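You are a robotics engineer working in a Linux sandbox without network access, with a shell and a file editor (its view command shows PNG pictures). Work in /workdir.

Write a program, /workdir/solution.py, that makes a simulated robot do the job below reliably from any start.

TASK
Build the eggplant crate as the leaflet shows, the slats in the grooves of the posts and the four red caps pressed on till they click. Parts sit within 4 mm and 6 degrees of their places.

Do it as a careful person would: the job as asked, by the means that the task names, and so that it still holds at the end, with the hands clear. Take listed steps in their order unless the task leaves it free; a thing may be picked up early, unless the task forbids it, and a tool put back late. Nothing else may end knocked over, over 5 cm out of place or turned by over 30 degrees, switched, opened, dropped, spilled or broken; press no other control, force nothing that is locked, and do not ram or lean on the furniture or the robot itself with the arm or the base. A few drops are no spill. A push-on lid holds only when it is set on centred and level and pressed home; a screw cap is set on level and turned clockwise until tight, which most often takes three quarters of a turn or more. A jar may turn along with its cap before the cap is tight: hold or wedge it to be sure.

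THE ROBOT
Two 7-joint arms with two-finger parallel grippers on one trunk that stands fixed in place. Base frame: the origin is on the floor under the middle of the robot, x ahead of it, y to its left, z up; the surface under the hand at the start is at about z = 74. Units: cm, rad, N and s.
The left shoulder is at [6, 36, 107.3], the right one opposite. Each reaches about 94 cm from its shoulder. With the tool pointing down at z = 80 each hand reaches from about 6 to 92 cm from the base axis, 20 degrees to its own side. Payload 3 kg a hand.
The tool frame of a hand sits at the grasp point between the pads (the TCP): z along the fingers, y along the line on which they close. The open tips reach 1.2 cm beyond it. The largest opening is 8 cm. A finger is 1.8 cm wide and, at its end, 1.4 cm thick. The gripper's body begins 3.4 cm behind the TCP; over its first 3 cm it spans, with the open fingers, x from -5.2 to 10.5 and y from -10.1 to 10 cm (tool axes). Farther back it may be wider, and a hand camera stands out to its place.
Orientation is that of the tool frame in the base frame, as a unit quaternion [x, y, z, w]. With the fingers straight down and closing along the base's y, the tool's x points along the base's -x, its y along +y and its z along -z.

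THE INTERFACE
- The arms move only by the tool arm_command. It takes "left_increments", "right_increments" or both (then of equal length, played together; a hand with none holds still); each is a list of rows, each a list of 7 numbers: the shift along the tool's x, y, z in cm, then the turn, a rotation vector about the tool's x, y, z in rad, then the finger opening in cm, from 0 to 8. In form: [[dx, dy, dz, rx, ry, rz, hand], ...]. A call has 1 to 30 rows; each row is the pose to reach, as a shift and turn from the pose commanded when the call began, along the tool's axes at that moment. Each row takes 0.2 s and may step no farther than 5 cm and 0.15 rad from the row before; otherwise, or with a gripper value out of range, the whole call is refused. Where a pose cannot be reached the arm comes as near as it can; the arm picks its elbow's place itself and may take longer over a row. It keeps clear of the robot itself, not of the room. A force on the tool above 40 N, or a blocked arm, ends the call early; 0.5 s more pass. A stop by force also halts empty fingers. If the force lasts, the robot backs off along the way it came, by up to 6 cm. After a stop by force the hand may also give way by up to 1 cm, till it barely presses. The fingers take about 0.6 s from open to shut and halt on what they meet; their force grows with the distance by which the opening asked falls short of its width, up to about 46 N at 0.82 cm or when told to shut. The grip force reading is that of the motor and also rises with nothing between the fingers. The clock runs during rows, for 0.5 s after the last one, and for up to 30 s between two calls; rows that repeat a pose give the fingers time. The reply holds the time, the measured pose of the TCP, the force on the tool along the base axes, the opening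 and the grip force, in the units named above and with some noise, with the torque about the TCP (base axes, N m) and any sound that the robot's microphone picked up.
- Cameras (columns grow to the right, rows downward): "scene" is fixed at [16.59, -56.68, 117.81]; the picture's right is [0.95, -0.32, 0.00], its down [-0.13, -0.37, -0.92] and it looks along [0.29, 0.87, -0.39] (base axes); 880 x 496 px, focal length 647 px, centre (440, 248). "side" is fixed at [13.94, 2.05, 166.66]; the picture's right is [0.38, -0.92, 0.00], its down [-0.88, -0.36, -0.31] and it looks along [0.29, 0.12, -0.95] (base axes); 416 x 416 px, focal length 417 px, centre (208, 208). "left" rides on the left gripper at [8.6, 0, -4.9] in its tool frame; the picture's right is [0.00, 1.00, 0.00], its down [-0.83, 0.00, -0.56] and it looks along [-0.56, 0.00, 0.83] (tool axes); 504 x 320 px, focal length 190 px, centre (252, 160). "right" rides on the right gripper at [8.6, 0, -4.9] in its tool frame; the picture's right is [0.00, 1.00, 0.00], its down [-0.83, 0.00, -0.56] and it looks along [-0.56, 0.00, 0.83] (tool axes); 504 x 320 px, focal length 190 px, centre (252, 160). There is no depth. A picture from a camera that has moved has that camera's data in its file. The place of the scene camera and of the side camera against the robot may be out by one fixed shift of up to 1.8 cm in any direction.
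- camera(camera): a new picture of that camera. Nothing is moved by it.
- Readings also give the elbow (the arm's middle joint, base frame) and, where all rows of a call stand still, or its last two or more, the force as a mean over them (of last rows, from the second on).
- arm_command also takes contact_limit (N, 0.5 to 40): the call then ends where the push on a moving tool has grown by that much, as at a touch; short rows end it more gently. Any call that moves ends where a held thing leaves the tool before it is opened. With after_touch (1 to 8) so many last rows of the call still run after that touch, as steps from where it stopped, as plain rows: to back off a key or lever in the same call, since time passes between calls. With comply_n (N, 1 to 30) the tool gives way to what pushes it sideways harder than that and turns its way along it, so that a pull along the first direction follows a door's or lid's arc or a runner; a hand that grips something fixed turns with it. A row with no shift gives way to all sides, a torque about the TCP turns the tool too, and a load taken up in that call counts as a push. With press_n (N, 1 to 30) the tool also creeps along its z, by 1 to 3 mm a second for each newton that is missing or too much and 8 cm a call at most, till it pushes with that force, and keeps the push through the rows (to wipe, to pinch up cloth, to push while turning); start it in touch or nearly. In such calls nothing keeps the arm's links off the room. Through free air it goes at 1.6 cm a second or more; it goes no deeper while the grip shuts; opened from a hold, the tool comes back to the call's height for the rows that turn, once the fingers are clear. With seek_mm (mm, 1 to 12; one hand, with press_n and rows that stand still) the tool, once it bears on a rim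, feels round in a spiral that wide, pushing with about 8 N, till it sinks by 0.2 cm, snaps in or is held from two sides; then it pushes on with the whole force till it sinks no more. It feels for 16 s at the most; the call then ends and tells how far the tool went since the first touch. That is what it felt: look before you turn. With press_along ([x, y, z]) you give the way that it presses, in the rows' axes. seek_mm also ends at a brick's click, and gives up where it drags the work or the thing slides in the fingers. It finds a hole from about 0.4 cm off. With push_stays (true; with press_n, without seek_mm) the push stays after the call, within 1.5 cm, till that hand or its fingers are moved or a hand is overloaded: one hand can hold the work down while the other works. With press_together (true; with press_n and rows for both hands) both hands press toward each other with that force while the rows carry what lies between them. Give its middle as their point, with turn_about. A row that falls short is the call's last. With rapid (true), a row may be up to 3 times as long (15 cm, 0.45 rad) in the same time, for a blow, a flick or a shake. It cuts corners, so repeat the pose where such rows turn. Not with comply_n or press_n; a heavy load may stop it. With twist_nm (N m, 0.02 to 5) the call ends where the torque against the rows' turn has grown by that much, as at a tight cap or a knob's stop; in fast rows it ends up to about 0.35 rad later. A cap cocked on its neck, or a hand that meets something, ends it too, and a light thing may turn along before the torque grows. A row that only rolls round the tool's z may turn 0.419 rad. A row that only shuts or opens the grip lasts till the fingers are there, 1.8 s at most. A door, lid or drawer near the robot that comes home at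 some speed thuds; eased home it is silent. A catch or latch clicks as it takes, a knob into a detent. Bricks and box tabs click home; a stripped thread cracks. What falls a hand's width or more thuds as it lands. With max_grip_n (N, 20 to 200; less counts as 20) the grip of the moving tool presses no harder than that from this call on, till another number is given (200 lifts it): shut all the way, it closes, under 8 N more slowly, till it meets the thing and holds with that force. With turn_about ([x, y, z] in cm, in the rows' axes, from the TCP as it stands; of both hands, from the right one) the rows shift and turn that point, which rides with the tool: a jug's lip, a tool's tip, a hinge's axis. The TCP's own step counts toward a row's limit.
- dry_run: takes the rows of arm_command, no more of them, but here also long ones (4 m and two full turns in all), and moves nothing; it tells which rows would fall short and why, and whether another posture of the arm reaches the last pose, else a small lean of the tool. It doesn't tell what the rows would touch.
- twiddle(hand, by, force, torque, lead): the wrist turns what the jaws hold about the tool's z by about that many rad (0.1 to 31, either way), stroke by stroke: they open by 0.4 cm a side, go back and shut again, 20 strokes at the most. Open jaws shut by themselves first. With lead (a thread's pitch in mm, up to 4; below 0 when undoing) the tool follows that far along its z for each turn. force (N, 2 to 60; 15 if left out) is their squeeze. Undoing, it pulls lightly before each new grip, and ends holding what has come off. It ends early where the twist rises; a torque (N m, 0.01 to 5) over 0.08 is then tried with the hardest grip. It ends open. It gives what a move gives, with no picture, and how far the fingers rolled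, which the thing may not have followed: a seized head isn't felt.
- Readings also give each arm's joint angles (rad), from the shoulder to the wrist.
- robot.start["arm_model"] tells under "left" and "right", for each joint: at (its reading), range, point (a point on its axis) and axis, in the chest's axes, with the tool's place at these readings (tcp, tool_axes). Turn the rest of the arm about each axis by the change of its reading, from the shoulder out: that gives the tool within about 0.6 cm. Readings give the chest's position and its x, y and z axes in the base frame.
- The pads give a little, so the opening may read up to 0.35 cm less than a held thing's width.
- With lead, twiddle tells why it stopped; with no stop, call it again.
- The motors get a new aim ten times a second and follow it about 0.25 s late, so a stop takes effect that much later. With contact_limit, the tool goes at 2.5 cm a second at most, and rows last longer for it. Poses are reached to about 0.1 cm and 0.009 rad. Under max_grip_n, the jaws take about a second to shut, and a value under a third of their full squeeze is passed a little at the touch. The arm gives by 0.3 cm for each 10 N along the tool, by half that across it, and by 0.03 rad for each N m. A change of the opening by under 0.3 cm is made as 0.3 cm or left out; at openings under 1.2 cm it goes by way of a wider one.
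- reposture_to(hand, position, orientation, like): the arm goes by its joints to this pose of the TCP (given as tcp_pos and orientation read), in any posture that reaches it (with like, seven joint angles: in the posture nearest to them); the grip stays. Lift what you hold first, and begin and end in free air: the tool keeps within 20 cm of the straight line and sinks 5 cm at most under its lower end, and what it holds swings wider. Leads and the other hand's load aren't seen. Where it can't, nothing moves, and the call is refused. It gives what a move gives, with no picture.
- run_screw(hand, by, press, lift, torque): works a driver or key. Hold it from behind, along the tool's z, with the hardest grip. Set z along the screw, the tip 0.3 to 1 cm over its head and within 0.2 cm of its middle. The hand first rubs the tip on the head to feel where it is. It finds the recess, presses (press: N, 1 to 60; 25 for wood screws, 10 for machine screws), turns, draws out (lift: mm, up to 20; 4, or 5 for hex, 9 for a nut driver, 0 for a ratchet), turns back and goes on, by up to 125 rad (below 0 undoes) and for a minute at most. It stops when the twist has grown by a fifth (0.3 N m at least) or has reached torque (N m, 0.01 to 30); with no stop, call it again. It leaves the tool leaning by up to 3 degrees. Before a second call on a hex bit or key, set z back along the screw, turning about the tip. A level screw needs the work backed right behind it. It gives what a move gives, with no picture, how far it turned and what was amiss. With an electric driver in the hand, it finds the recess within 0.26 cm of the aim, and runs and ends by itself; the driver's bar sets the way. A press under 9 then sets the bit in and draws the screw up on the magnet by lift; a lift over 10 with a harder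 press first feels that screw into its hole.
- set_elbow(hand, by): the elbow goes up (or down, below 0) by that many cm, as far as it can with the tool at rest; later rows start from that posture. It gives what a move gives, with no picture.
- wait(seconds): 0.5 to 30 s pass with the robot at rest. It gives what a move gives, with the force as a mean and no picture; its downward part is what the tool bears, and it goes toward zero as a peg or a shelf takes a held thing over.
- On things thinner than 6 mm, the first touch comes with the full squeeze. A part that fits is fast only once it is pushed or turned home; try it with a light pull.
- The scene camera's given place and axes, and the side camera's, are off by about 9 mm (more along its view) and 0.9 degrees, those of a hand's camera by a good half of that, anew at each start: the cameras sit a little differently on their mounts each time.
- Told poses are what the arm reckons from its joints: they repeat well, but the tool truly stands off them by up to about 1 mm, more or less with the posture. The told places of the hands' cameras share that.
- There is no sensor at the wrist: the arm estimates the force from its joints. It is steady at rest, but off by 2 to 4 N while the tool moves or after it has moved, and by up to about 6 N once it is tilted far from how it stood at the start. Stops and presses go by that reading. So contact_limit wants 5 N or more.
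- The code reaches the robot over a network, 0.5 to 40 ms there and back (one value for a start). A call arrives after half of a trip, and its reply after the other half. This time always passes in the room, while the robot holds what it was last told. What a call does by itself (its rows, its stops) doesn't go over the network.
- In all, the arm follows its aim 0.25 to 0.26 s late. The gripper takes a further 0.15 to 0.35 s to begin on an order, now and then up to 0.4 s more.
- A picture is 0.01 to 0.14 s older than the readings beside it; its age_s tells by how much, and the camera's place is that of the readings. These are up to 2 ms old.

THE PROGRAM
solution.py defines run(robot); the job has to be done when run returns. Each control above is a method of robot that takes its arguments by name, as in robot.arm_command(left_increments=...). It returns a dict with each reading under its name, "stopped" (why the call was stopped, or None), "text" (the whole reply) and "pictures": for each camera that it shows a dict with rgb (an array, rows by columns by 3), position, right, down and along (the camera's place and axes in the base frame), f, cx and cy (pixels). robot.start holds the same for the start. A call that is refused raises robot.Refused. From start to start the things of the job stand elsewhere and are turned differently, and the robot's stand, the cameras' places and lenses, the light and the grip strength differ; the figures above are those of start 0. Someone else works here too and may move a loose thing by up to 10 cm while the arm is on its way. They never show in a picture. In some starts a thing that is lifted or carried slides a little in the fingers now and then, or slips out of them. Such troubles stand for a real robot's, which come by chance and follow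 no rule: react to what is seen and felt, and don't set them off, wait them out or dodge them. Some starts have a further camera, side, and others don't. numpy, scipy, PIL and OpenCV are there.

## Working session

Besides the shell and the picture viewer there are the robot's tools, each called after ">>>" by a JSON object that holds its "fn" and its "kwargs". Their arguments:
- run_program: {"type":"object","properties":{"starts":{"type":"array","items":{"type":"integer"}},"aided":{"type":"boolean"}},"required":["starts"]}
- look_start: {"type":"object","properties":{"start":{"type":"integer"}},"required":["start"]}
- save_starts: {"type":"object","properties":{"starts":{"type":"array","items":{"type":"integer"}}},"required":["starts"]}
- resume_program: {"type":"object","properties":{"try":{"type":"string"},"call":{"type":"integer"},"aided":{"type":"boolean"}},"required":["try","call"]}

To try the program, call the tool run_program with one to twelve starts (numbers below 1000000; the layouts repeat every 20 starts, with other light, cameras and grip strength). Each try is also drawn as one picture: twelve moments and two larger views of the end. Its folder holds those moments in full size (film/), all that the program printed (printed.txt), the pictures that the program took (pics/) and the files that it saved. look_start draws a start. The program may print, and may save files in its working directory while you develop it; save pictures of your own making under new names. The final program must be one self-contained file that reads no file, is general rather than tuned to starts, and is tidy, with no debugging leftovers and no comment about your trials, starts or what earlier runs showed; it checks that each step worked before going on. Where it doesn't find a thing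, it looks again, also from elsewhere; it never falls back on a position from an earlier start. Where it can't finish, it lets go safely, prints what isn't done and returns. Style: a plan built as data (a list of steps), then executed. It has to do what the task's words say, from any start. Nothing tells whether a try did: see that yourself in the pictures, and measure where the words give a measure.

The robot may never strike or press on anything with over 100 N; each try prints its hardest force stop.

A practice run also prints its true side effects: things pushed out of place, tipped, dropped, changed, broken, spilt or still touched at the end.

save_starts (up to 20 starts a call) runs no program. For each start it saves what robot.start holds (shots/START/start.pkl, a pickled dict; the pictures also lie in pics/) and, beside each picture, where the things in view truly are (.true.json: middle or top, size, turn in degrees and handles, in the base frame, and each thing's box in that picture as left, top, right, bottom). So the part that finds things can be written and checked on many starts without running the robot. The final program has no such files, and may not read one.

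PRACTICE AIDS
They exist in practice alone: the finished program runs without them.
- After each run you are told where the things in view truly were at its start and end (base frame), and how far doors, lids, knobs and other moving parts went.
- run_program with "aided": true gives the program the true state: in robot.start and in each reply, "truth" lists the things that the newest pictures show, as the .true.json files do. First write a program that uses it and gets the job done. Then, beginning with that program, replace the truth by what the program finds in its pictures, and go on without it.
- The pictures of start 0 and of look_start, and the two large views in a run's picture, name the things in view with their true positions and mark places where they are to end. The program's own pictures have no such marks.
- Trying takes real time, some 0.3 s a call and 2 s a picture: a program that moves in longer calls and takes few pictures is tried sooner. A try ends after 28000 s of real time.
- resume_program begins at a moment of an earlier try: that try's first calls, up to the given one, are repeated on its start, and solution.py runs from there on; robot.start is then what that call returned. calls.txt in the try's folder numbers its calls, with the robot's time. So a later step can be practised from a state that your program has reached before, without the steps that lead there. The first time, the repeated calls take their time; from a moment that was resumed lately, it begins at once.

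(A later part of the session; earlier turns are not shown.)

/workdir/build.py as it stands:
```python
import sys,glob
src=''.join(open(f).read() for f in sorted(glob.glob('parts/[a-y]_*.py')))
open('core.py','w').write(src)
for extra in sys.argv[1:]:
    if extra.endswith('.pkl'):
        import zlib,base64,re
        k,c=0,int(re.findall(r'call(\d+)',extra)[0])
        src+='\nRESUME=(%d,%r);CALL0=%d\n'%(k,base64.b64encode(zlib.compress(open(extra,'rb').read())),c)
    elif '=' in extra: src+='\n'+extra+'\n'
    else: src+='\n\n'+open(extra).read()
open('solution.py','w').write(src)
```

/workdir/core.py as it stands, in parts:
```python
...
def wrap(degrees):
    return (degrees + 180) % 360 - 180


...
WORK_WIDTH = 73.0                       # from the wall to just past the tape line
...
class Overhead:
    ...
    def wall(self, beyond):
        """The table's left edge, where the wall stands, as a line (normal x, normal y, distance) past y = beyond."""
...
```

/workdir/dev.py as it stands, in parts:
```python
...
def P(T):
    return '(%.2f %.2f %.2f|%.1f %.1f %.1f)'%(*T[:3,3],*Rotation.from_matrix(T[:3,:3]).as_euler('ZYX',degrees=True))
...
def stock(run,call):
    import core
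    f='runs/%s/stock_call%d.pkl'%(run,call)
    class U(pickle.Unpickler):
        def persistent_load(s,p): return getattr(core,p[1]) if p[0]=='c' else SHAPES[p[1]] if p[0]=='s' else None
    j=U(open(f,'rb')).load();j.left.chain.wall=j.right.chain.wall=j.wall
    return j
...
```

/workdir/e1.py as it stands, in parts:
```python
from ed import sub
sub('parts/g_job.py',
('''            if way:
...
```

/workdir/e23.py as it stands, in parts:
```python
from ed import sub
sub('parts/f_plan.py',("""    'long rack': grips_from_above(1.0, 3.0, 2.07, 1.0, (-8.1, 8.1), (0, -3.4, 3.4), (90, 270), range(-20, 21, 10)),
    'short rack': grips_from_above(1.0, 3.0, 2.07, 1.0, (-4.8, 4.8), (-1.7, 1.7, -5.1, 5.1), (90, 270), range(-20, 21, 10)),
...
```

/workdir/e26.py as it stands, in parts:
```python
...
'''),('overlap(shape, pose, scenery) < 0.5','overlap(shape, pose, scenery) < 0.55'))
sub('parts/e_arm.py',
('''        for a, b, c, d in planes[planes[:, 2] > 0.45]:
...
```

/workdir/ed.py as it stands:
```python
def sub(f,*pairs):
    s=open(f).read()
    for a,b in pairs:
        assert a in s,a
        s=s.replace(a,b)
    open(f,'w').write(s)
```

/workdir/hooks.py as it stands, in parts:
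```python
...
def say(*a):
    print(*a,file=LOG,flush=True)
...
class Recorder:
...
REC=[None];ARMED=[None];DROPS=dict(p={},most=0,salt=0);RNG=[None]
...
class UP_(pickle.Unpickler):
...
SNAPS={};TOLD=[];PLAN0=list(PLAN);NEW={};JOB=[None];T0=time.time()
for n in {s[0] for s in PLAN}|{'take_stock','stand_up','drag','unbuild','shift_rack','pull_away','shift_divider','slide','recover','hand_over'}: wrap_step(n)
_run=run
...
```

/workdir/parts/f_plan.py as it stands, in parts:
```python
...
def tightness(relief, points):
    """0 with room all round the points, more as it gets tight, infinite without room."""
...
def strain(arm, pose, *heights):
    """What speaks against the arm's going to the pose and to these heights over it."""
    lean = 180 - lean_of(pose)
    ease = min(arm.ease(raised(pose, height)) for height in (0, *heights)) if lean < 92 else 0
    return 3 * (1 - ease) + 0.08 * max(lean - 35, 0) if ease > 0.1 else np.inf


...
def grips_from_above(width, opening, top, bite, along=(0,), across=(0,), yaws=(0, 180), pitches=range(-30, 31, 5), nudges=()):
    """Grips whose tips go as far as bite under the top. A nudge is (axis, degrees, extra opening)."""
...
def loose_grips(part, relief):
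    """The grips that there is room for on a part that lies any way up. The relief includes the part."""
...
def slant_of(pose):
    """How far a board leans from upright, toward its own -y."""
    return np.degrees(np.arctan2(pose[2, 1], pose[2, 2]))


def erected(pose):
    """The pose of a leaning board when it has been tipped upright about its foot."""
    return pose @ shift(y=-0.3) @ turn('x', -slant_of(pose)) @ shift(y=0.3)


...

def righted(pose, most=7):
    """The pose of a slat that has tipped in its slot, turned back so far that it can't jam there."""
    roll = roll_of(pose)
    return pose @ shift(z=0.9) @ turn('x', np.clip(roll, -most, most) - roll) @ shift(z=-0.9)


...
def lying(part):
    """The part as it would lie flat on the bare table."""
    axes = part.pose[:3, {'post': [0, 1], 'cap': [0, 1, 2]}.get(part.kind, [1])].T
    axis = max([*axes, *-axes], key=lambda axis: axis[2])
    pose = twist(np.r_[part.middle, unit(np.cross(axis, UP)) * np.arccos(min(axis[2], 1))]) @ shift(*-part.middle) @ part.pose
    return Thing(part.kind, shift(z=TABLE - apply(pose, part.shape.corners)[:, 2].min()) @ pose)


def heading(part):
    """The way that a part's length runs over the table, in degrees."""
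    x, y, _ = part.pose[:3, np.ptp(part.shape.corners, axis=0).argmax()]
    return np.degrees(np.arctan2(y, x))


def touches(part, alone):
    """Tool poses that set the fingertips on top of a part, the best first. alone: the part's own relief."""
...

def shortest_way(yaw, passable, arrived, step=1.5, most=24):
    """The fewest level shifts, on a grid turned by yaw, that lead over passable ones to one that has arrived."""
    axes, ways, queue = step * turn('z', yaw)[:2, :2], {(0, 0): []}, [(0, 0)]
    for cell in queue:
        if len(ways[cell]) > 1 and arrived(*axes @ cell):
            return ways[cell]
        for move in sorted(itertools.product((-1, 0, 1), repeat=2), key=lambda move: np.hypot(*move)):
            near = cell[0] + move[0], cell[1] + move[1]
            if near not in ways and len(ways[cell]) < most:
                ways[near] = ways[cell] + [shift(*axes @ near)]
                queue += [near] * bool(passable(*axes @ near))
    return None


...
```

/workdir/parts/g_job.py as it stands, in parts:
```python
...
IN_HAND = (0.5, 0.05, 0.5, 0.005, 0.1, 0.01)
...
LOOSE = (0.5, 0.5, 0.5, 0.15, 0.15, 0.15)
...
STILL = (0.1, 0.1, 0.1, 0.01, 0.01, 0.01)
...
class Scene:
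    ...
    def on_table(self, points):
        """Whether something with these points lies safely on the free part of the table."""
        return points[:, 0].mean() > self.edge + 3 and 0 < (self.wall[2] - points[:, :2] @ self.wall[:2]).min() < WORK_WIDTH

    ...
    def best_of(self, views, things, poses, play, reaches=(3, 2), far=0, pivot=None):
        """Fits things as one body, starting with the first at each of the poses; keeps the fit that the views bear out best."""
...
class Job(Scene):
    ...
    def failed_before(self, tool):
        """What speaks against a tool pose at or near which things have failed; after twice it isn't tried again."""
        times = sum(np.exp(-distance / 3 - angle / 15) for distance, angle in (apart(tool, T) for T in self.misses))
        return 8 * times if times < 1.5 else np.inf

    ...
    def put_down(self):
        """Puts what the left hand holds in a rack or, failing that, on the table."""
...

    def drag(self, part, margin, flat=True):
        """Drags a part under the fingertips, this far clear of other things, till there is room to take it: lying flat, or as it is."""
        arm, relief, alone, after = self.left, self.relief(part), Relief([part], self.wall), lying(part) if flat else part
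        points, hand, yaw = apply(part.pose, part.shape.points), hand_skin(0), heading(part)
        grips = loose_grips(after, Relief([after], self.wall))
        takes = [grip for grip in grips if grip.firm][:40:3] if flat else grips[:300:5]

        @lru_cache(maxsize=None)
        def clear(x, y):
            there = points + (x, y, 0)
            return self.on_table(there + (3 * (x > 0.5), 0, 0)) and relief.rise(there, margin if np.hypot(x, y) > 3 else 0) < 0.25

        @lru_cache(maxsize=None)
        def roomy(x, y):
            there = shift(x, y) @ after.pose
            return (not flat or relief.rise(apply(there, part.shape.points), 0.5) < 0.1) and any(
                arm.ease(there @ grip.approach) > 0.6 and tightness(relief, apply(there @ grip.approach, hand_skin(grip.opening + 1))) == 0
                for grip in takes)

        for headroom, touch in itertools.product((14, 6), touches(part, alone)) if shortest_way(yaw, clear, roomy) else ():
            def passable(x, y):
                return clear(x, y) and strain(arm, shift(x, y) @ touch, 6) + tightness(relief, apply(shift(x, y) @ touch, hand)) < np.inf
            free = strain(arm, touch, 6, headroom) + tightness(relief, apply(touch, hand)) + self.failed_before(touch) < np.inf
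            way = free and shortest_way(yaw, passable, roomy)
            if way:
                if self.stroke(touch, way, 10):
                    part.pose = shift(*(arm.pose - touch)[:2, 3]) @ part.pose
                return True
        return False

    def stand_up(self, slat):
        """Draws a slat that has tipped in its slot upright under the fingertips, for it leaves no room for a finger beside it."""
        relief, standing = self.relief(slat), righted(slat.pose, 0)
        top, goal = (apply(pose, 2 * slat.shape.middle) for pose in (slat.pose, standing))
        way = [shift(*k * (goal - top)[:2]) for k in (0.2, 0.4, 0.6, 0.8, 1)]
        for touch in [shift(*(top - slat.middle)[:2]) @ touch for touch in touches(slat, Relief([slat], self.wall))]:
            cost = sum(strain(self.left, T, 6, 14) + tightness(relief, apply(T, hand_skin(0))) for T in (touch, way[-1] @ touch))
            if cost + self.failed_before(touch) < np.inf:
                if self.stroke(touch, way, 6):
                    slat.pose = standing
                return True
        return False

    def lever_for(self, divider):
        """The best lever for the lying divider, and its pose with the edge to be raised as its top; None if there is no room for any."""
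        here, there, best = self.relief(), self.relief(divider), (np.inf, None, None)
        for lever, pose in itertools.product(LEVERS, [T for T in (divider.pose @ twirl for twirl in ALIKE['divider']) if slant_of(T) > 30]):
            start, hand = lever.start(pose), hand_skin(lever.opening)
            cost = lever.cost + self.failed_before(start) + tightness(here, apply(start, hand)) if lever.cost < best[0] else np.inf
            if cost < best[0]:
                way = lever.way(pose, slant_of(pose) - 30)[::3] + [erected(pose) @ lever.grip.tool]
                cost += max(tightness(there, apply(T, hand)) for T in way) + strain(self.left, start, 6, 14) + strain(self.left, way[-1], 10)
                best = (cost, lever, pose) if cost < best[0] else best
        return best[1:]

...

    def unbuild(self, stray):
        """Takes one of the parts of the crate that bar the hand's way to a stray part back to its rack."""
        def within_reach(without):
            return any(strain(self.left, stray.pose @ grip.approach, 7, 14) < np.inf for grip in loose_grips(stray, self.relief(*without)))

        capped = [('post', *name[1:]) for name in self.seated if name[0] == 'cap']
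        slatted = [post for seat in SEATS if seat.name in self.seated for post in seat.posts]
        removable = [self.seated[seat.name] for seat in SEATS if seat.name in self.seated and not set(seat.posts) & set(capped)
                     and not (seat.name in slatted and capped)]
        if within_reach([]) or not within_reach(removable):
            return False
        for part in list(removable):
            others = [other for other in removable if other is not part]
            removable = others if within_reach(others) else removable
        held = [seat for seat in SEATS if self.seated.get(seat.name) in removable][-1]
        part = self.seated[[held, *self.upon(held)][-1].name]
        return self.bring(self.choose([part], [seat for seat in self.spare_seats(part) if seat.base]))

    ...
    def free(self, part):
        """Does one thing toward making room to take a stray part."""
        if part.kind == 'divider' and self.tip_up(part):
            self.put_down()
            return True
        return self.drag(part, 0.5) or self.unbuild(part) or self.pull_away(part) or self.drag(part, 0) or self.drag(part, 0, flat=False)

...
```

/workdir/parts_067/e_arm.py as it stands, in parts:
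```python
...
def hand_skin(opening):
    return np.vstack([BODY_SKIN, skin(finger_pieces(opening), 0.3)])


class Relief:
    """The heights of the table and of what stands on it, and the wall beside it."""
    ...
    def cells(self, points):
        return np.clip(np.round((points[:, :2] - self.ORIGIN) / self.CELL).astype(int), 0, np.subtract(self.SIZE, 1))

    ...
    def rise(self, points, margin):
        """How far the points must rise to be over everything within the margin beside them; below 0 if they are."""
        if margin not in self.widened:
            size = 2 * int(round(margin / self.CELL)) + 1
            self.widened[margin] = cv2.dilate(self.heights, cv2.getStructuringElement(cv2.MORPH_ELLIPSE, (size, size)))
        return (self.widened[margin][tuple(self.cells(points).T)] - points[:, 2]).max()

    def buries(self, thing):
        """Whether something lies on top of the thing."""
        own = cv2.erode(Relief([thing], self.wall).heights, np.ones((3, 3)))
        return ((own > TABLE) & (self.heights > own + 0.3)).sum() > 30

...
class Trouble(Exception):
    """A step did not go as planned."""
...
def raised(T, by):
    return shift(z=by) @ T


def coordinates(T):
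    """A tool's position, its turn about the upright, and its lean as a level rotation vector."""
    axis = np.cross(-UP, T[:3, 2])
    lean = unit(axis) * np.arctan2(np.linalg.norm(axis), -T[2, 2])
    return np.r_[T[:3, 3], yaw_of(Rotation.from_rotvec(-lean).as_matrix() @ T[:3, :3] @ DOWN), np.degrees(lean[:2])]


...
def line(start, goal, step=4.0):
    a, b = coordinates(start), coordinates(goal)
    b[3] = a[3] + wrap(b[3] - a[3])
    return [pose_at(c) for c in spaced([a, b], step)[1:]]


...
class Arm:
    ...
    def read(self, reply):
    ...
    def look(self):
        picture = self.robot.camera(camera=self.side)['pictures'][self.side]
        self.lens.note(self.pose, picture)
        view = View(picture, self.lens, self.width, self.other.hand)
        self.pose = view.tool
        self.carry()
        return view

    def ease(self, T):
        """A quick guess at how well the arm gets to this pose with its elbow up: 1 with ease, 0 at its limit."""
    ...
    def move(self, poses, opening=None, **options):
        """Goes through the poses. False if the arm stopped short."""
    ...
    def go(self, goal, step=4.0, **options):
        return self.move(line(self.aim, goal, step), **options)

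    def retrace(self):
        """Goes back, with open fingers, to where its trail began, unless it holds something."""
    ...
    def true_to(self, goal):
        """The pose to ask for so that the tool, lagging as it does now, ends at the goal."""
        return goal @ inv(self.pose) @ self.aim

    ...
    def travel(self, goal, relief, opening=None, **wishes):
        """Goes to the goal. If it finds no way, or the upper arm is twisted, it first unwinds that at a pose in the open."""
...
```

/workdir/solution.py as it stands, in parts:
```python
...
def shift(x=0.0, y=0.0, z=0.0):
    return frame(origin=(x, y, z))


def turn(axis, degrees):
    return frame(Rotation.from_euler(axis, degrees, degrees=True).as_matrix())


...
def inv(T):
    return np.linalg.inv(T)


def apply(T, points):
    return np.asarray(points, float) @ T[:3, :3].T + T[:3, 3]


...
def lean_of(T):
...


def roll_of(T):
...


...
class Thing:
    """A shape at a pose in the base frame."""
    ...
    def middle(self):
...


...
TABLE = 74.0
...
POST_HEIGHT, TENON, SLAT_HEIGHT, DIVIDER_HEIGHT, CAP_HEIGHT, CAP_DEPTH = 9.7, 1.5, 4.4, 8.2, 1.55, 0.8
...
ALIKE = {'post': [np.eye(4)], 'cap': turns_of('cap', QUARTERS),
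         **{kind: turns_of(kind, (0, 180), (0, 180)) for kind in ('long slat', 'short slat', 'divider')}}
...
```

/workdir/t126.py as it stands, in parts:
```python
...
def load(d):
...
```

View /workdir/v/a.png

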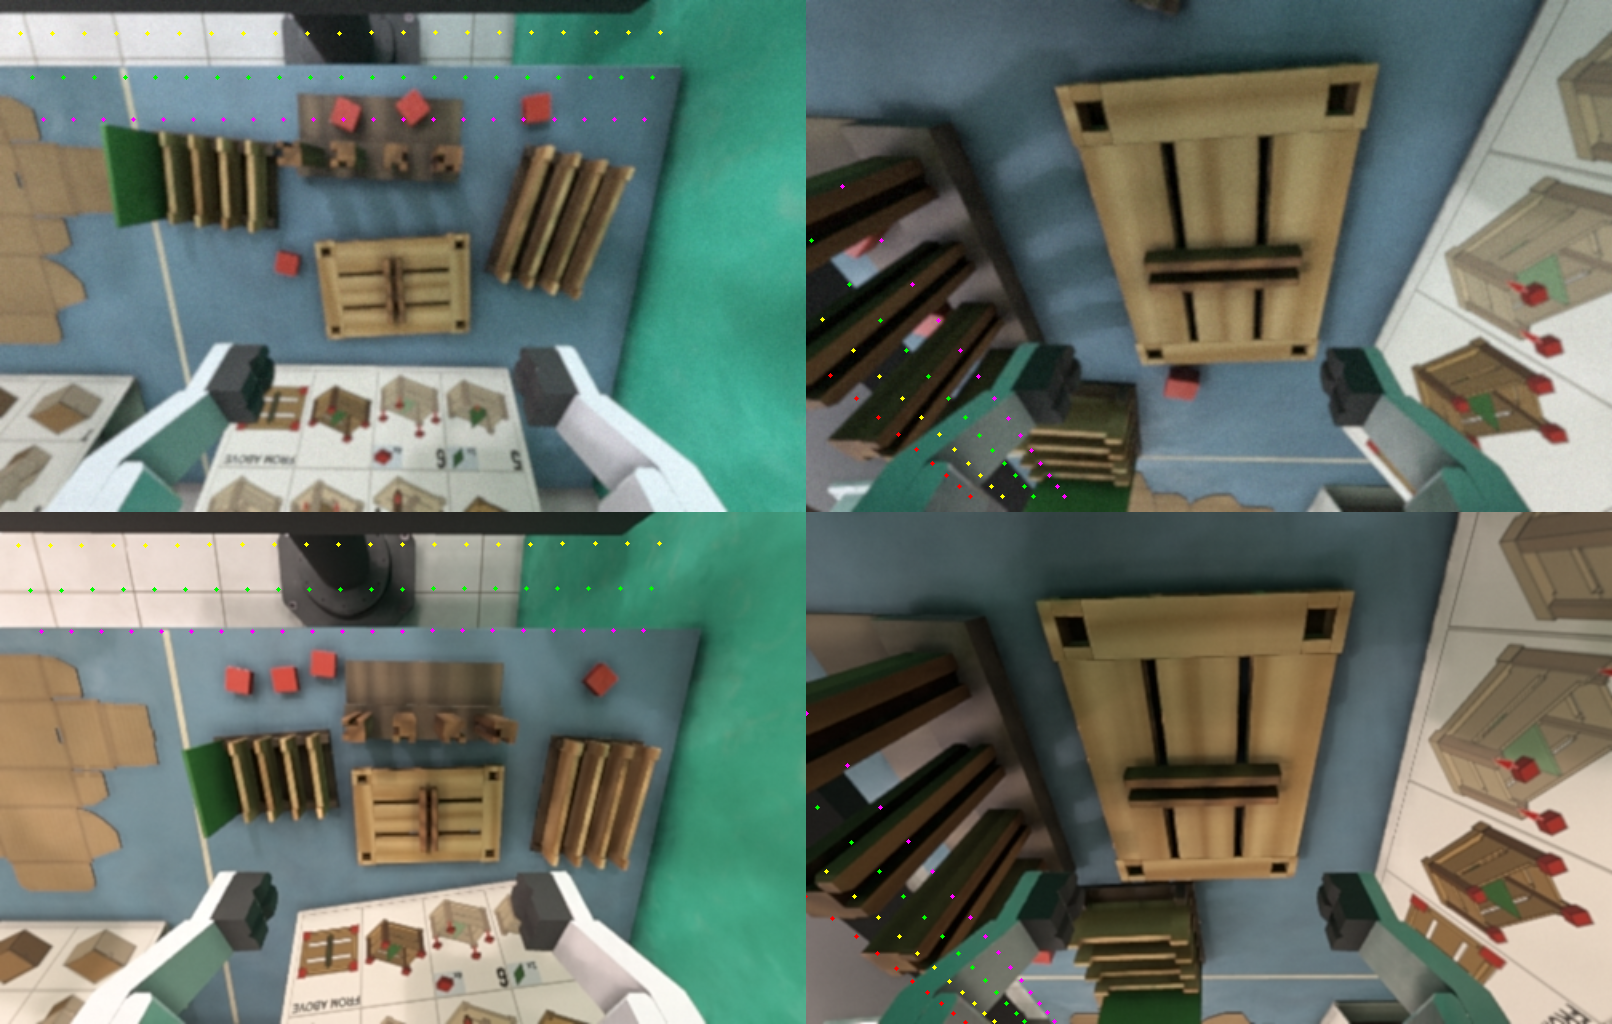

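```bash
cd /workdir && python - <<'E'
from ed import sub
import re
s=open('parts/f_plan.py').read()
a,b=s.index('def erected(pose):'),s.index('def righted(pose')
s=s[:a]+'''def tipped_to(pose, slant):
    """The pose of a leaning board when it has been tipped about its foot to this slant."""
    return pose @ shift(y=-0.3) @ turn('x', slant - slant_of(pose)) @ shift(y=0.3)


class Lever:
    """A way to tip the lying divider up: a long edge rides on the slanting pad of one open finger, bite from its tip.

    The hand is rolled that much at first, and by rest when it shuts on the divider in the grip."""

    def __init__(self, grip, roll, rest, opening, bite):
        self.grip, self.roll, self.rest, self.opening, self.bite = grip, roll, rest, opening, bite
        self.cost = grip.cost + 0.15 * (35 - roll) + 0.08 * rest + 0.15 * opening + 4 * (1 - bite)
        self.last = max(rest + np.degrees(np.arcsin((opening / 2 - 0.3) / DIVIDER_HEIGHT)), 27)

    def tool(self, pose, slant, ahead):
        """The tool's pose when the divider has been tipped up from this pose to the slant, and pushed so far ahead."""
        edge = tipped_to(pose, 0) @ shift(y=ahead - 0.3) @ turn('x', slant) @ shift(z=DIVIDER_HEIGHT) @ turn('x', min(self.roll - slant, -5))
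        return edge @ shift(0, self.opening / 2, 2.0 - self.bite - DIVIDER_HEIGHT) @ self.grip.tool

    def start(self, pose):
        return self.tool(pose, slant_of(pose), -0.45 - 0.6 * self.bite)

    def way(self, pose, most=90):
        """The tool's poses as it tips the divider by so many degrees at the most; it pushes a little, lest the edge slide off."""
        return [self.tool(pose, slant_of(pose) - by, 0.1 + 0.02 * by) for by in np.arange(0, np.clip(slant_of(pose) - self.last, 1, most) + 1, 3)]

    def end(self, pose):
        return tipped_to(pose, self.rest) @ self.grip.tool


LEVERS = sorted(itertools.starmap(Lever, itertools.product(
    grips_from_above(0.7, 2.4, DIVIDER_HEIGHT, 2.0, (0, -1.5, 1.5, -3, 3), pitches=(0, -10, 10, -20, 20)),
    (35, 30, 25), (0, 20), (5.0, 8.0), (1.0, 0.8, 0.6))), key=lambda lever: lever.cost)


'''+s[b:]
open('parts/f_plan.py','w').write(s)
sub('parts/f_plan.py',('''def shortest_way(yaw, passable, arrived, step=1.5, most=24):
    """The fewest level shifts, on a grid turned by yaw, that lead over passable ones to one that has arrived."""
    axes, ways, queue = step * turn('z', yaw)[:2, :2], {(0, 0): []}, [(0, 0)]
''','''def shortest_way(axes, passable, arrived, most=26):
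    """The fewest level shifts, on a grid with these axes, that lead over passable ones to one that has arrived."""
    ways, queue = {(0, 0): []}, [(0, 0)]
'''))
sub('parts/e_arm.py',('''    def buries(self, thing):''','''    def with_gap(self, edge):
        """Adds the gap before the table's edge, as far as a finger may use it."""
        strip = self.heights[slice(*self.cells(np.array([(edge - 5, 0), (edge, 0)]))[:, 0])]
        strip[strip <= TABLE] -= 3
        return self

    def buries(self, thing):'''))
s=open('parts/g_job.py').read()
a,b=s.index('    def drag(self, part, margin'),s.index('    def stand_up(self')
s=s[:a]+'''    def haul(self, part, axes, clear, arrived):
        """Draws a part under the fingertips, over the clear points of a grid with these axes, to one at which it has arrived."""
        arm, relief, hand, clear, arrived = self.left, self.relief(part), hand_skin(0), lru_cache(None)(clear), lru_cache(None)(arrived)
        for headroom, touch in itertools.product((14, 6), touches(part, Relief([part], self.wall))) if shortest_way(axes, clear, arrived) else ():
            def passable(x, y):
                tool = shift(x, y) @ touch
                return clear(x, y) and apply(tool, (0, 0, 1.2))[0] > self.edge + 0.9 and strain(arm, tool, 6) + tightness(relief, apply(tool, hand)) < np.inf
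            free = strain(arm, touch, 6, headroom) + tightness(relief, apply(touch, hand)) + self.failed_before(touch) < np.inf
            way = free and shortest_way(axes, passable, arrived)
            if way:
                if self.stroke(touch, way, 10):
                    part.pose = shift(*(arm.pose - touch)[:2, 3]) @ part.pose
                return True
        return False

    def drag(self, part, margin, flat=True):
        """Drags a part, this far clear of other things, till there is room to take it: lying flat, or as it is."""
        relief, points, after = self.relief(part), apply(part.pose, part.shape.points), lying(part) if flat else part
        grips = loose_grips(after, Relief([after], self.wall))
        takes = [grip for grip in grips if grip.firm][:40:3] if flat else grips[:300:5]

        def clear(x, y):
            there = points + (x, y, 0)
            return self.on_table(there + (3 * (x > 0.5), 0, 0)) and relief.rise(there, margin if np.hypot(x, y) > 3 else 0) < 0.25

        def roomy(x, y):
            there = shift(x, y) @ after.pose
            return (not flat or relief.rise(apply(there, part.shape.points), 0.5) < 0.1) and any(
                self.left.ease(there @ grip.approach) > 0.6 and tightness(relief, apply(there @ grip.approach, hand_skin(grip.opening + 1))) == 0
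                for grip in takes)

        return self.haul(part, 1.5 * turn('z', heading(part))[:2, :2], clear, roomy)

    def drag_to_edge(self, divider, margin):
        """Drags the lying divider down on to the bare table or, if it is there, till it juts out over the edge and can be tipped up."""
        relief, flat, points = self.relief(divider).with_gap(self.edge), lying(divider), apply(divider.pose, divider.shape.points)
        propped, gap = points[:, 2].max() > TABLE + 1.1, self.edge + 2.4 - flat.middle[0]

        def clear(x, y):
            there = points + (x, y, 0)
            return self.on_table(there + (0.7, 0, 0)) and relief.rise(there, margin if np.hypot(x, y) > 3 else 0) < 0.25

        def arrived(x, y):
            there = Thing('divider', shift(x, y) @ flat.pose)
            if propped:
                return there.middle[0] > self.edge + 6 and relief.rise(apply(there.pose, there.shape.points), 0.75) < 0.1
            return abs(x - gap) < 0.1 and self.lever_for(there, relief, LEVERS[:400:3])[0]

        step = 1.5 if propped else abs(gap) / max(round(abs(gap) / 1.5), 1)
        return slant_of(flat.pose) and self.haul(divider, np.diag([step, 1.5]), clear, arrived)

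'''+s[b:]
a,b=s.index('    def lever_for(self'),s.index('    def unbuild(self')
s=s[:a]+'''    def lever_for(self, divider, relief, levers):
        """The best of the levers for the lying divider, and its pose with the edge to be raised as its top. The relief lacks the divider."""
        alone, best = Relief([divider], self.wall, 0), (np.inf, None, None)
        for lever, pose in itertools.product(levers, [T for T in (divider.pose @ twirl for twirl in ALIKE['divider']) if slant_of(T) > 30]):
            if lever.cost >= best[0]:
                break
            start, hand = lever.start(pose), hand_skin(lever.opening)
            cost = lever.cost + self.failed_before(start) + max(tightness(heights, apply(start, hand)) for heights in (relief, alone))
            cost += strain(self.left, start, 6, 10) + strain(self.left, lever.end(pose), 6) if cost < best[0] else 0
            cost += max(tightness(relief, apply(T, hand)) for T in [*lever.way(pose)[::3], lever.end(pose)]) if cost < best[0] else 0
            best = (cost, lever, pose) if cost < best[0] else best
        return best[1:]

    def tip_up(self, divider):
        """Tips the lying divider up by an edge that a finger gets under, looking at it on the way, and puts it in its rack."""
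        arm, (lever, pose) = self.left, self.lever_for(divider, self.relief(divider).with_gap(self.edge), LEVERS)
        if not lever:
            return False
        divider.pose, self.unsure = pose, True
        self.right.retrace()
        self.misses.append(lever.start(pose))
        arm.travel(raised(lever.start(pose), 4), self.relief(), lever.opening, onward=4)
        self.best_of([arm.look()], [divider], [pose], STILL)
        if not arm.go(arm.true_to(lever.start(divider.pose)), 0.4, contact_limit=8):
            raise Trouble('the fingers met something beside the divider')
        while slant_of(divider.pose) > lever.last + 9:
            before, edge = divider.pose, shift(0, -0.3, DIVIDER_HEIGHT)
            way = [arm.true_to(T) for T in lever.way(before, 18)]
            arm.move(line(arm.aim, way[0], 0.3) + way, contact_limit=10)
            risen = tipped_to(before, max(slant_of(before) - 18, lever.last))
            poses = [before] + [risen @ edge @ turn('x', angle) @ inv(edge) for angle in range(-20, 9, 4)]
            if self.best_of([arm.look()], [divider], poses, LOOSE, (6, 4, 3, 2), 14) < 0.5 or slant_of(divider.pose) > slant_of(before) - 3:
                raise Trouble('the divider did not rise')
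        arm.go(arm.true_to(lever.end(divider.pose)), 0.3, contact_limit=10)
        arm.grip(0)
        if abs(arm.width - 0.7) > 0.35:
            arm.grip(lever.opening)
            raise Trouble('the fingers missed the divider')
        arm.load, arm.hold, self.firm = divider, inv(lever.grip.tool), True
        arm.go(raised(arm.aim, 2.5), 0.6)
        own = arm.look()
        self.best_of([own], [divider], [own.tool @ shift(z=z) @ arm.hold for z in (0, -0.5, 0.5, 1, 1.5)], IN_HAND, (4, 3, 2), 10, inv(arm.hold))
        arm.hold = inv(own.tool) @ divider.pose
        self.put_down()
        return True

'''+s[b:]
open('parts/g_job.py','w').write(s)
sub('parts/g_job.py',('''        if part.kind == 'divider' and self.tip_up(part):
            self.put_down()
            return True
''','''        if part.kind == 'divider' and lean_of(part.pose) and (self.tip_up(part) or self.drag_to_edge(part, 0.5) or self.drag_to_edge(part, 0)):
            return True
'''),("return slant_of(flat.pose) and self.haul(","return self.haul("),
("if part.kind == 'divider' and lean_of(part.pose) and (","if part.kind == 'divider' and abs(roll_of(part.pose)) > 30 and ("))
E
python build.py && cp good_067.py solution.py
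cat > t140.py <<'E'
from dev import *
import warnings;warnings.simplefilter('ignore')
import sys
def test(j,d):
    t=time.time()
    lv,pose=j.lever_for(d,j.relief(d).with_gap(j.edge),LEVERS);print(P(d.pose),'%.1fs'%(time.time()-t))
    if lv:
        print(' roll',lv.roll,'rest',lv.rest,'open',lv.opening,'bite',lv.bite,'slant',slant_of(pose))
        for T in [lv.start(pose)]+lv.way(pose)[::4]+[lv.end(pose)]: print('   ',coordinates(T).round(1),'tip',apply(T,(0,lv.opening/2,1.2)).round(2),apply(T,(0,-lv.opening/2,1.2)).round(2))
    return lv
for run,call in [a.split(':') for a in sys.argv[1:]]:
    j=stock(run,int(call));j.level=TABLE;j.misses=[];print(run,j.edge)
    d=[p for p in j.parts if p.kind=='divider'][0]
    def stroke(touch,way,force):
        print(' stroke',coordinates(touch).round(1),len(way),way[-1][:2,3].round(1));j.left.pose=way[-1]@touch;return True
    j.stroke=stroke;test(j,d)
    for _ in range(2):
        t=time.time();r=j.drag_to_edge(d,0.5) or j.drag_to_edge(d,0);print(' drag',r,'%.1fs'%(time.time()-t))
        if not r: break
        d.pose=lying(d).pose
    test(j,d)
E
python t140.py 068_start228:786 029_start128:821 033_start141:1365
```

```text
068_start228 44.75
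(72.44 -13.46 77.30|175.3 0.8 -111.5) 7.4s
 roll 25 rest 20 open 5.0 bite 1.0 slant 68.51828272093795
    [ 70.9 -14.3  78.4 177.3 -25.6  -9. ] tip [ 70.83 -17.07  78.35] [ 71.24 -12.56  76.24]
    [ 70.8 -15.4  78.4 177.3 -25.6  -9. ] tip [ 70.74 -18.22  78.35] [ 71.14 -13.7   76.24]
    [ 70.7 -16.5  79.9 177.3 -25.6  -9. ] tip [ 70.63 -19.24  79.87] [ 71.04 -14.73  77.76]
    [ 70.5 -17.8  81.2 177.3 -25.6  -9. ] tip [ 70.51 -20.57  81.2 ] [ 70.91 -16.05  79.08]
    [ 70.5 -18.5  81.2 176.9 -20.6  -9.3] tip [ 70.45 -21.3   80.93] [ 70.86 -16.62  79.22]
 stroke [ 69.1 -17.   78.2 175.3  -1.6 -19.9] 3 [-4.5 -4.5]
 drag True 0.2s
 drag False 11.5s
(67.98 -17.68 74.35|175.5 0.0 -90.0) 5.8s
029_start128 44.75
(74.74 -10.68 76.32|172.6 0.3 -90.3) 7.2s
 roll 25 rest 20 open 5.0 bite 0.6 slant 89.70083105353888
    [ 71.6 -11.4  77.7 174.8 -25.9  -7.4] tip [ 71.46 -14.2   77.72] [72.05 -9.7  75.6 ]
    [ 71.5 -12.3  77.7 174.8 -25.9  -7.4] tip [ 71.34 -15.1   77.72] [ 71.94 -10.61  75.6 ]
    [ 71.4 -12.8  79.4 174.8 -25.9  -7.4] tip [ 71.28 -15.52  79.42] [ 71.87 -11.03  77.31]
    [ 71.3 -13.5  81.1 174.8 -25.9  -7.4] tip [ 71.17 -16.29  81.05] [ 71.76 -11.8   78.93]
    [ 71.2 -14.6  82.5 174.8 -25.9  -7.4] tip [ 71.01 -17.39  82.53] [ 71.61 -12.9   80.41]
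    [ 71.  -16.   83.8 174.8 -25.9  -7.4] tip [ 70.83 -18.77  83.8 ] [ 71.42 -14.28  81.68]
    [ 71.  -16.1  83.1 174.3 -21.   -7.9] tip [ 70.82 -18.9   82.89] [ 71.43 -14.24  81.18]
 stroke [ 71.2 -14.4  78.1 172.6  -2.6 -19.8] 4 [-4.5 -6. ]
 drag True 0.3s
 drag False 10.6s
(70.24 -16.68 74.35|172.6 0.0 -90.0) 4.8s
033_start141 24.75
(50.15 -4.87 74.98|-110.9 -1.2 78.7) 7.1s
 stroke [  45.2   -6.7   77.7 -110.9    0.    -0. ] 14 [ -4.5 -21. ]
 drag True 0.2s
 stroke [  41.9  -24.4   75.9 -111.     0.    -0. ] 10 [-14.7   3. ]
 drag True 2.2s
(30.98 -22.89 74.35|-111.0 -0.0 90.0) 6.0s
 roll 30 rest 0 open 8.0 bite 0.8 slant 89.9999999993496
    [  24.9  -22.2   76.5 -113.7  -20.4  -24. ] tip [ 28.61 -23.81  77.49] [ 22.14 -21.33  73.49]
    [  25.9  -22.5   76.5 -113.7  -20.4  -24. ] tip [ 29.57 -24.18  77.49] [ 23.1  -21.7   73.49]
    [  26.3  -22.7   78.2 -113.7  -20.4  -24. ] tip [ 29.96 -24.33  79.2 ] [ 23.5  -21.85  75.2 ]
    [  27.   -23.    79.9 -113.7  -20.4  -24. ] tip [ 30.68 -24.6   80.83] [ 24.21 -22.12  76.83]
    [  28.   -23.4   81.3 -113.7  -20.4  -24. ] tip [ 31.71 -25.    82.31] [ 25.24 -22.52  78.31]
    [  29.3  -23.8   82.6 -113.7  -20.4  -24. ] tip [ 33.   -25.5   83.59] [ 26.53 -23.01  79.59]
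    [  31.   -24.5   83.3 -113.2  -18.5  -19.4] tip [ 34.77 -26.18  83.95] [ 28.01 -23.58  80.57]
    [  30.7  -24.4   81.6 -111.    -9.3    3.6] tip [ 34.38 -26.02  80.41] [ 26.91 -23.16  80.41]
```

```bash
cd /workdir && python - <<'E'
from ed import sub
sub('parts/f_plan.py',("(0, -1.5, 1.5, -3, 3), pitches","(0, -1.5, 1.5, -3, 3, -4.3, 4.3), pitches"))
sub('parts/g_job.py',('''self.edge + 2.4 - flat.middle[0]

        def clear(x, y):
            there = points + (x, y, 0)
            return self.on_table(there + (0.7, 0, 0)) and relief.rise(there, margin if np.hypot(x, y) > 3 else 0) < 0.25
''','''self.edge + 2.4 - flat.middle[0]
        levers = [lever for lever in LEVERS if (lever.roll, lever.rest, lever.bite) == (30, 0, 0.8)]

        def clear(x, y):
            there, far = points + (x, y, 0), np.hypot(x, y)
            within = self.on_table(there + (0.7, 0, 0)) and (self.wall[2] - there[:, 1].min() < WORK_WIDTH + 1 or (far < 10 and y > -2))
            return within and relief.rise(there, margin * (far > 3)) < 0.25
'''),("relief, LEVERS[:400:3])[0]","relief, levers)[0]"))
E
python build.py && python t140.py 068_start228:786 033_start141:1365 | grep -v tip
sed -i "s/'take_stock','stand_up','drag'/'take_stock','tip_up','drag_to_edge','put_down','stand_up','drag'/" hooks.py
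python build.py hooks.py runs/068_start228/stock_call786.pkl "REREAD=True"
```

```text
068_start228 44.75
(72.44 -13.46 77.30|175.3 0.8 -111.5) 9.8s
 roll 25 rest 20 open 5.0 bite 1.0 slant 68.51828272093795
 stroke [ 69.1 -17.   78.2 175.3  -1.6 -19.9] 8 [-12.    1.5]
 drag True 0.3s
 stroke [ 60.2 -15.8  75.9 175.5   0.   -0. ] 9 [-13.   0.]
 drag True 0.6s
(47.47 -11.68 74.35|175.5 0.0 -90.0) 3.4s
 roll 30 rest 0 open 8.0 bite 1.0 slant 90.00000000034163
033_start141 24.75
(50.15 -4.87 74.98|-110.9 -1.2 78.7) 9.9s
 drag False 0.1s
(50.15 -4.87 74.98|-110.9 -1.2 78.7) 10.4s
```

>>> {"fn": "resume_program", "kwargs": {"try": "068_start228", "call": 786, "aided": true}}

```text
start 228: the program ran to its end; ended at 2639 s after 419 calls; force stops 0; side effects: none; picture: runs/070_start228/film.png
truly, at the start (base frame, cm): crate floor middle [72.6, 14.5, 75.6], turned -88.0 degrees; corner post middle [56.0, 23.9, 80.1], turned -94.0 degrees; corner post middle [55.7, 18.5, 80.1], turned -4.0 degrees; corner post middle [55.3, 13.1, 80.1], turned -94.0 degrees; corner post middle [55.0, 7.8, 80.1], turned 176.0 degrees; long slat middle [65.8, 41.4, 77.0], turned 1.0 degrees; short slat middle [74.8, -0.7, 77.0], turned -7.0 degrees; long slat middle [65.9, 38.0, 77.0], turned 1.0 degrees; short slat middle [74.4, -4.0, 77.0], turned -7.0 degrees; long slat middle [65.9, 34.6, 77.0], turned 1.0 degrees; short slat middle [74.0, -7.4, 77.0], turned -7.0 degrees; long slat middle [66.0, 31.2, 77.0], turned 1.0 degrees; short slat middle [73.6, -10.8, 77.0], turned -7.0 degrees; divider middle [73.2, -14.2, 78.9], turned -7.0 degrees; corner cap middle [76.6, 48.4, 74.8], turned -167.0 degrees; corner cap middle [50.5, 6.8, 75.2], turned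 97.0 degrees
truly, at the end (base frame, cm): crate floor middle [72.7, 14.2, 75.6], turned -88.0 degrees; corner post middle [66.1, 23.4, 80.0], turned -88.0 degrees; corner post middle [67.0, 4.4, 80.0], turned 2.0 degrees; corner post middle [78.5, 23.9, 80.0], turned -177.0 degrees; corner post middle [79.3, 4.9, 80.0], turned 93.0 degrees; long slat middle [79.0, 14.4, 78.0], turned -88.0 degrees; short slat middle [73.2, 4.6, 78.0], turned -177.0 degrees; long slat middle [66.6, 13.9, 78.0], turned -87.0 degrees; short slat middle [72.4, 23.6, 78.0], turned 2.0 degrees; long slat middle [66.6, 13.9, 82.4], turned -87.0 degrees; short slat middle [72.4, 23.7, 82.4], turned 2.0 degrees; long slat middle [79.0, 14.4, 82.4], turned -88.0 degrees; short slat middle [73.2, 4.6, 82.4], turned 2.0 degrees; divider middle [71.7, -20.4, 74.3], turned -2.0 degrees; corner cap middle [76.6, 48.4, 74.8], turned -167.0 degrees; corner cap middle [50.5, 6.8, 75.2], turned 97.0 degrees
Mishap: the divider did not rise
Mishap: the divider did not rise
Mishap: the divider did not rise
Mishap: no divider can be brought to its place
Mishap: no divider can be brought to its place
Mishap: no divider can be brought to its place
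Mishap: no divider can be brought to its place
Mishap: no divider can be brought to its place
Mishap: no divider can be brought to its place
Mishap: no divider can be brought to its place
Not done: divider, cap, cap, cap, cap
time 2280
```

```bash
cd /workdir; grep -n "^==\|NOTE\|!!" runs/070_start228/log.txt | head -40 | cut -c1-200; awk '/== tip_up/{c++} c==1' runs/070_start228/log.txt | head -24 | cut -c1-260
```

```text
1:== fit_part ('divider',) #0 t 1409
2:== take_stock #0 t 1409
40:   NOTE stock: missing [] astray [('divider', [72.2, -17.3, 75.8], 111)]
41:   NOTE choose: none [('divider', '(72.46 -13.45 77.28|175.3 0.7 -111.4)')]
42:== tip_up divider #40 t 1469
49:!! Trouble in tip_up the divider did not rise
50:!! Trouble in fit_part the divider did not rise
51:== recover #46 t 1496
52:== take_stock #46 t 1496
89:   NOTE stock: missing [] astray [('divider', [72.0, -18.4, 75.5], 73)]
90:== fit_part ('divider',) #85 t 1555
91:   NOTE choose: none [('divider', '(71.74 -22.28 74.37|175.9 0.6 73.4)')]
92:== tip_up divider #85 t 1557
99:!! Trouble in tip_up the divider did not rise
100:!! Trouble in fit_part the divider did not rise
101:== recover #92 t 1590
102:== take_stock #92 t 1590
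141:   NOTE stock: missing [] astray [('divider', [71.9, -19.5, 75.4], 106)]
142:== fit_part ('divider',) #130 t 1660
143:   NOTE choose: none [('divider', '(72.24 -15.60 76.47|-5.2 -0.1 105.7)')]
144:== tip_up divider #130 t 1661
151:!! Trouble in tip_up the divider did not rise
152:!! Trouble in fit_part the divider did not rise
153:== recover #136 t 1691
154:== take_stock #136 t 1691
193:   NOTE stock: missing [] astray [('divider', [71.7, -20.4, 74.3], 90)]
194:== fit_part ('divider',) #175 t 1762
195:   NOTE choose: none [('divider', '(71.90 -16.32 74.35|-2.2 -0.2 90.5)')]
196:== tip_up divider #175 t 1762
197:== drag_to_edge divider  #175 t 1774
198:== drag_to_edge divider  #175 t 1774
199:== drag divider  #175 t 1774
200:== unbuild divider #175 t 1774
201:== pull_away divider #175 t 1774
202:== slide long rack  #175 t 1774
203:== slide short rack  #175 t 1776
204:== drag divider  #175 t 1777
205:== drag divider  #175 t 1777
207:!! Trouble in fit_part no divider can be brought to its place
208:== recover #175 t 1777
== tip_up divider #40 t 1469
  #42 l (70.91 -14.21 82.32|179.8 10.0 25.5) err [0.04, 0.07, -0.03] w 5.0 F [0.37, -0.75, 0.81] ey 27  
     best divider (71.87 -21.06 74.30|175.2 0.6 68.8) d [-0.01 0.01 0.01|0.2 -0.1 0.1] 0.93
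  #44 l (70.87 -14.30 78.36|179.2 9.5 25.2) err [0.05, -0.0, 0.02] w 5.0 F [0.84, -0.41, 0.92] ey 26 {'contact_limit': 8} 
  #45 l (70.66 -17.02 80.59|179.8 9.9 25.4) err [0.07, 0.04, 0.06] w 5.0 F [0.04, -0.7, 0.24] ey 24 {'contact_limit': 10} 
     truth #46 OFF divider [72.0, -18.2, 75.6] d[-0.2, -1.0, -0.2] tilt 107
     best divider (71.78 -21.81 74.92|176.2 -1.6 74.4) d [0.02 0.85 -0.49|5.6 0.3 2.4] 0.63
!! Trouble in tip_up the divider did not rise
!! Trouble in fit_part the divider did not rise
== recover #46 t 1496
== take_stock #46 t 1496
  #47 l (70.61 -17.03 86.61|179.8 9.9 25.4) err [0.02, 0.03, 0.08] w 5.0 F [1.22, 1.12, -0.28] ey 25  
  #50 l (64.27 -9.81 93.38|0.0 9.6 0.1) err [0.05, 0.04, -0.01] w 8.0 F [1.34, 0.62, -0.8] ey 21  
  #53 l (67.77 -11.78 93.69|65.1 19.8 -0.0) err [-0.02, 0.04, 0.03] w 8.0 F [0.94, -0.88, -0.87] ey 22  
  #56 l (66.49 -9.60 93.06|-59.9 5.1 0.1) err [-0.0, 0.03, 0.0] w 8.0 F [-0.5, 1.77, -2.03] ey 21  
  #59 l (68.99 -9.28 93.44|-119.8 9.9 0.2) err [0.0, 0.11, 0.05] w 8.0 F [-0.21, 1.78, -1.99] ey 21  
  #62 l (69.15 -17.05 93.64|-179.8 25.3 0.2) err [-0.01, 0.02, 0.05] w 8.0 F [0.55, 0.86, -0.06] ey 20  
  #66 l (43.87 18.03 109.83|-0.1 19.7 -0.1) err [-0.13, 0.03, -0.17] w 8.0 F [-0.46, -0.3, 0.33] ey 32  
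  #69 l (59.88 18.08 109.89|-0.0 14.9 -0.1) err [-0.12, 0.08, -0.11] w 8.0 F [0.57, -0.93, 0.85] ey 34  
     best floor (72.78 14.15 73.98|92.4 -0.1 0.0) d [0.00 -0.01 -0.01|0.0 -0.0 0.0] 0.90
     best long rack (65.98 36.24 73.97|0.7 -0.0 0.1) d [-0.01 -0.02 0.00|-0.0 -0.0 -0.2] 0.92
     best short rack (74.03 -7.55 74.00|-6.6 -0.0 -0.0) d [0.01 0.01 0.00|-0.0 -0.0 0.0] 0.92
     best post rack (55.61 15.75 73.97|-3.6 -0.1 -0.0) d [0.01 -0.02 -0.00|0.0 0.0 -0.0] 0.97
     best short slat (72.40 23.59 80.19|-177.7 -0.1 0.1) d [-0.03 0.04 -0.01|0.2 -0.1 -0.1] 0.83
```

```bash
cd /workdir && awk '/== tip_up/{c++} c==2||c==3' runs/070_start228/log.txt | grep -A6 "== tip_up" | cut -c1-200; cat > exp.py <<'E'
def run(robot):
    REC[0]=rec=Recorder(robot);RNG[0]=np.random.default_rng(0)
    import base64
    job=UP_(io.BytesIO(zlib.decompress(base64.b64decode(RESUME[1])))).load();JOB[0]=job
    job.left.chain.wall=job.right.chain.wall=job.wall
    for a in (job.left,job.right): a.load=None;a.read(robot.start);a.aim=a.came_from=a.pose;a.opening=min(a.width,8);a.trail=[]
    arm=job.left;d=[p for p in job.parts if p.kind=='divider'][0]
    pose=[T for T in (d.pose@tw for tw in ALIKE['divider']) if 30<slant_of(T)<90][0];d.pose=pose
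    rel=job.relief(d)
    ls=[Lever(g,ROLL,20,8.0,BITE) for g in grips_from_above(0.7,2.4,DIVIDER_HEIGHT,2.0,(0,),pitches=(0,-10,10))]
    ls=[l for l in ls if abs(wrap(coordinates(l.start(pose))[3]-180))<60]
    for l in ls: say(coordinates(l.start(pose)).round(1),[round(arm.ease(T),2) for T in (l.start(pose),l.way(pose)[-1])],tightness(rel,apply(l.start(pose),hand_skin(8.0))))
    lv=max(ls,key=lambda l:arm.ease(l.way(pose)[-1]))
    try:
        arm.travel(raised(lv.start(pose),4),job.relief(),8.0,onward=4)
        job.best_of([arm.look()],[d],[pose],STILL);pose=d.pose
        arm.go(arm.true_to(lv.start(pose)),0.4,contact_limit=8)
        def show(tag):
            v=arm.look();job.best_of([v],[d],[d.pose,tipped_to(d.pose,slant_of(d.pose)-4)],LOOSE,(6,4,3,2),10)
            tr=rec.tape[-1][2]['truth'];t=[t for t in (tr['things'] if isinstance(tr,dict) else tr) if t['name']=='divider'][0]
            say('NOTE',tag,'slant %.1f'%slant_of(d.pose),'corner in tool',apply(inv(v.tool)@d.pose,(0,-0.3,8.2)).round(2),'foot',d.pose[:3,3].round(2),t['centre'],t['tilt'])
        show('start')
        for ahead in (-0.4,0.0):
            arm.go(arm.true_to(lv.tool(pose,slant_of(pose),ahead)),0.2);show('ahead %.1f'%ahead)
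        for T in lv.way(pose)[1:9]:
            arm.go(arm.true_to(T),0.2);show('way')
    except Exception as e: say(traceback.format_exc())
E
python build.py hooks.py runs/068_start228/stock_call786.pkl "ROLL=40;BITE=1.1" exp.py
```

```text
== tip_up divider #85 t 1557
  #88 l (72.13 -16.48 82.84|6.3 -18.0 -31.9) err [0.03, 0.07, 0.03] w 8.0 F [0.5, 0.47, 1.46] ey 23  
     best divider (71.72 -22.28 74.34|175.7 0.8 73.2) d [0.02 -0.03 -0.01|-0.2 -0.0 -0.3] 0.52
  #90 l (72.09 -16.61 78.81|6.2 -18.3 -31.5) err [0.08, -0.01, 0.04] w 8.0 F [-0.87, 0.94, 0.75] ey 22 {'contact_limit': 8} 
  #91 l (71.85 -19.14 81.10|6.3 -18.0 -31.9) err [0.09, 0.02, 0.02] w 8.0 F [0.59, 0.91, -0.39] ey 21 {'contact_limit': 10} 
     truth #92 OFF divider [71.8, -19.5, 75.4] d[-0.2, -1.1, -0.1] tilt 105
     best divider (71.73 -22.27 74.45|174.5 0.8 75.0) d [-0.02 0.10 0.05|1.8 -1.3 -0.3] 0.64
--
== tip_up divider #130 t 1661
  #132 l (70.58 -17.76 82.50|-176.1 18.3 26.5) err [0.04, 0.04, 0.06] w 8.0 F [-0.28, 0.5, -0.36] ey 26  
     best divider (71.54 -23.49 74.25|174.7 -0.0 74.5) d [-0.00 0.01 -0.02|0.2 -0.1 0.1] 1.00
  #134 l (70.57 -17.80 78.41|-176.7 18.3 26.5) err [0.11, 0.03, 0.04] w 8.0 F [-0.81, 1.05, -0.69] ey 25 {'contact_limit': 8} 
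  #135 l (70.30 -20.23 80.75|-176.7 18.3 26.5) err [0.08, 0.06, 0.04] w 8.0 F [-0.1, 0.6, -0.87] ey 23 {'contact_limit': 10} 
     truth #136 OFF divider [71.7, -20.4, 74.3] d[-0.2, -0.8, -1.0] tilt 90
     best divider (71.58 -24.20 74.85|177.6 2.5 79.0) d [-0.11 0.77 -0.51|4.4 3.4 -1.8] 0.62
```

>>> {"fn": "resume_program", "kwargs": {"try": "068_start228", "call": 786, "aided": true}}

```text
start 228: the program ran to its end; ended at 1717 s after 23 calls; force stops 0; side effects: none; picture: runs/071_start228/film.png
truly, at the start (base frame, cm): crate floor middle [72.6, 14.5, 75.6], turned -88.0 degrees; corner post middle [56.0, 23.9, 80.1], turned -94.0 degrees; corner post middle [55.7, 18.5, 80.1], turned -4.0 degrees; corner post middle [55.3, 13.1, 80.1], turned -94.0 degrees; corner post middle [55.0, 7.8, 80.1], turned 176.0 degrees; long slat middle [65.8, 41.4, 77.0], turned 1.0 degrees; short slat middle [74.8, -0.7, 77.0], turned -7.0 degrees; long slat middle [65.9, 38.0, 77.0], turned 1.0 degrees; short slat middle [74.4, -4.0, 77.0], turned -7.0 degrees; long slat middle [65.9, 34.6, 77.0], turned 1.0 degrees; short slat middle [74.0, -7.4, 77.0], turned -7.0 degrees; long slat middle [66.0, 31.2, 77.0], turned 1.0 degrees; short slat middle [73.6, -10.8, 77.0], turned -7.0 degrees; divider middle [73.2, -14.2, 78.9], turned -7.0 degrees; corner cap middle [76.6, 48.4, 74.8], turned -167.0 degrees; corner cap middle [50.5, 6.8, 75.2], turned 97.0 degrees
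truly, at the end (base frame, cm): crate floor middle [72.7, 14.2, 75.6], turned -88.0 degrees; corner post middle [66.1, 23.4, 80.0], turned -88.0 degrees; corner post middle [67.0, 4.4, 80.0], turned 2.0 degrees; corner post middle [78.5, 23.9, 80.0], turned -177.0 degrees; corner post middle [79.3, 4.9, 80.0], turned 93.0 degrees; long slat middle [79.0, 14.4, 78.0], turned -88.0 degrees; short slat middle [73.2, 4.6, 78.0], turned -177.0 degrees; long slat middle [66.6, 13.9, 78.0], turned -87.0 degrees; long slat middle [66.6, 13.9, 82.4], turned -87.0 degrees; short slat middle [72.4, 23.7, 82.4], turned 2.0 degrees; long slat middle [79.0, 14.4, 82.4], turned -88.0 degrees; short slat middle [73.2, 4.6, 82.4], turned 2.0 degrees; divider middle [72.0, -18.6, 75.5], turned -6.0 degrees; corner cap middle [76.6, 48.4, 74.8], turned -167.0 degrees; corner cap middle [50.5, 6.8, 75.2], turned 97.0 degrees; corner cap middle [52.2, 36.8, 74.8], turned 141.0 degrees
```

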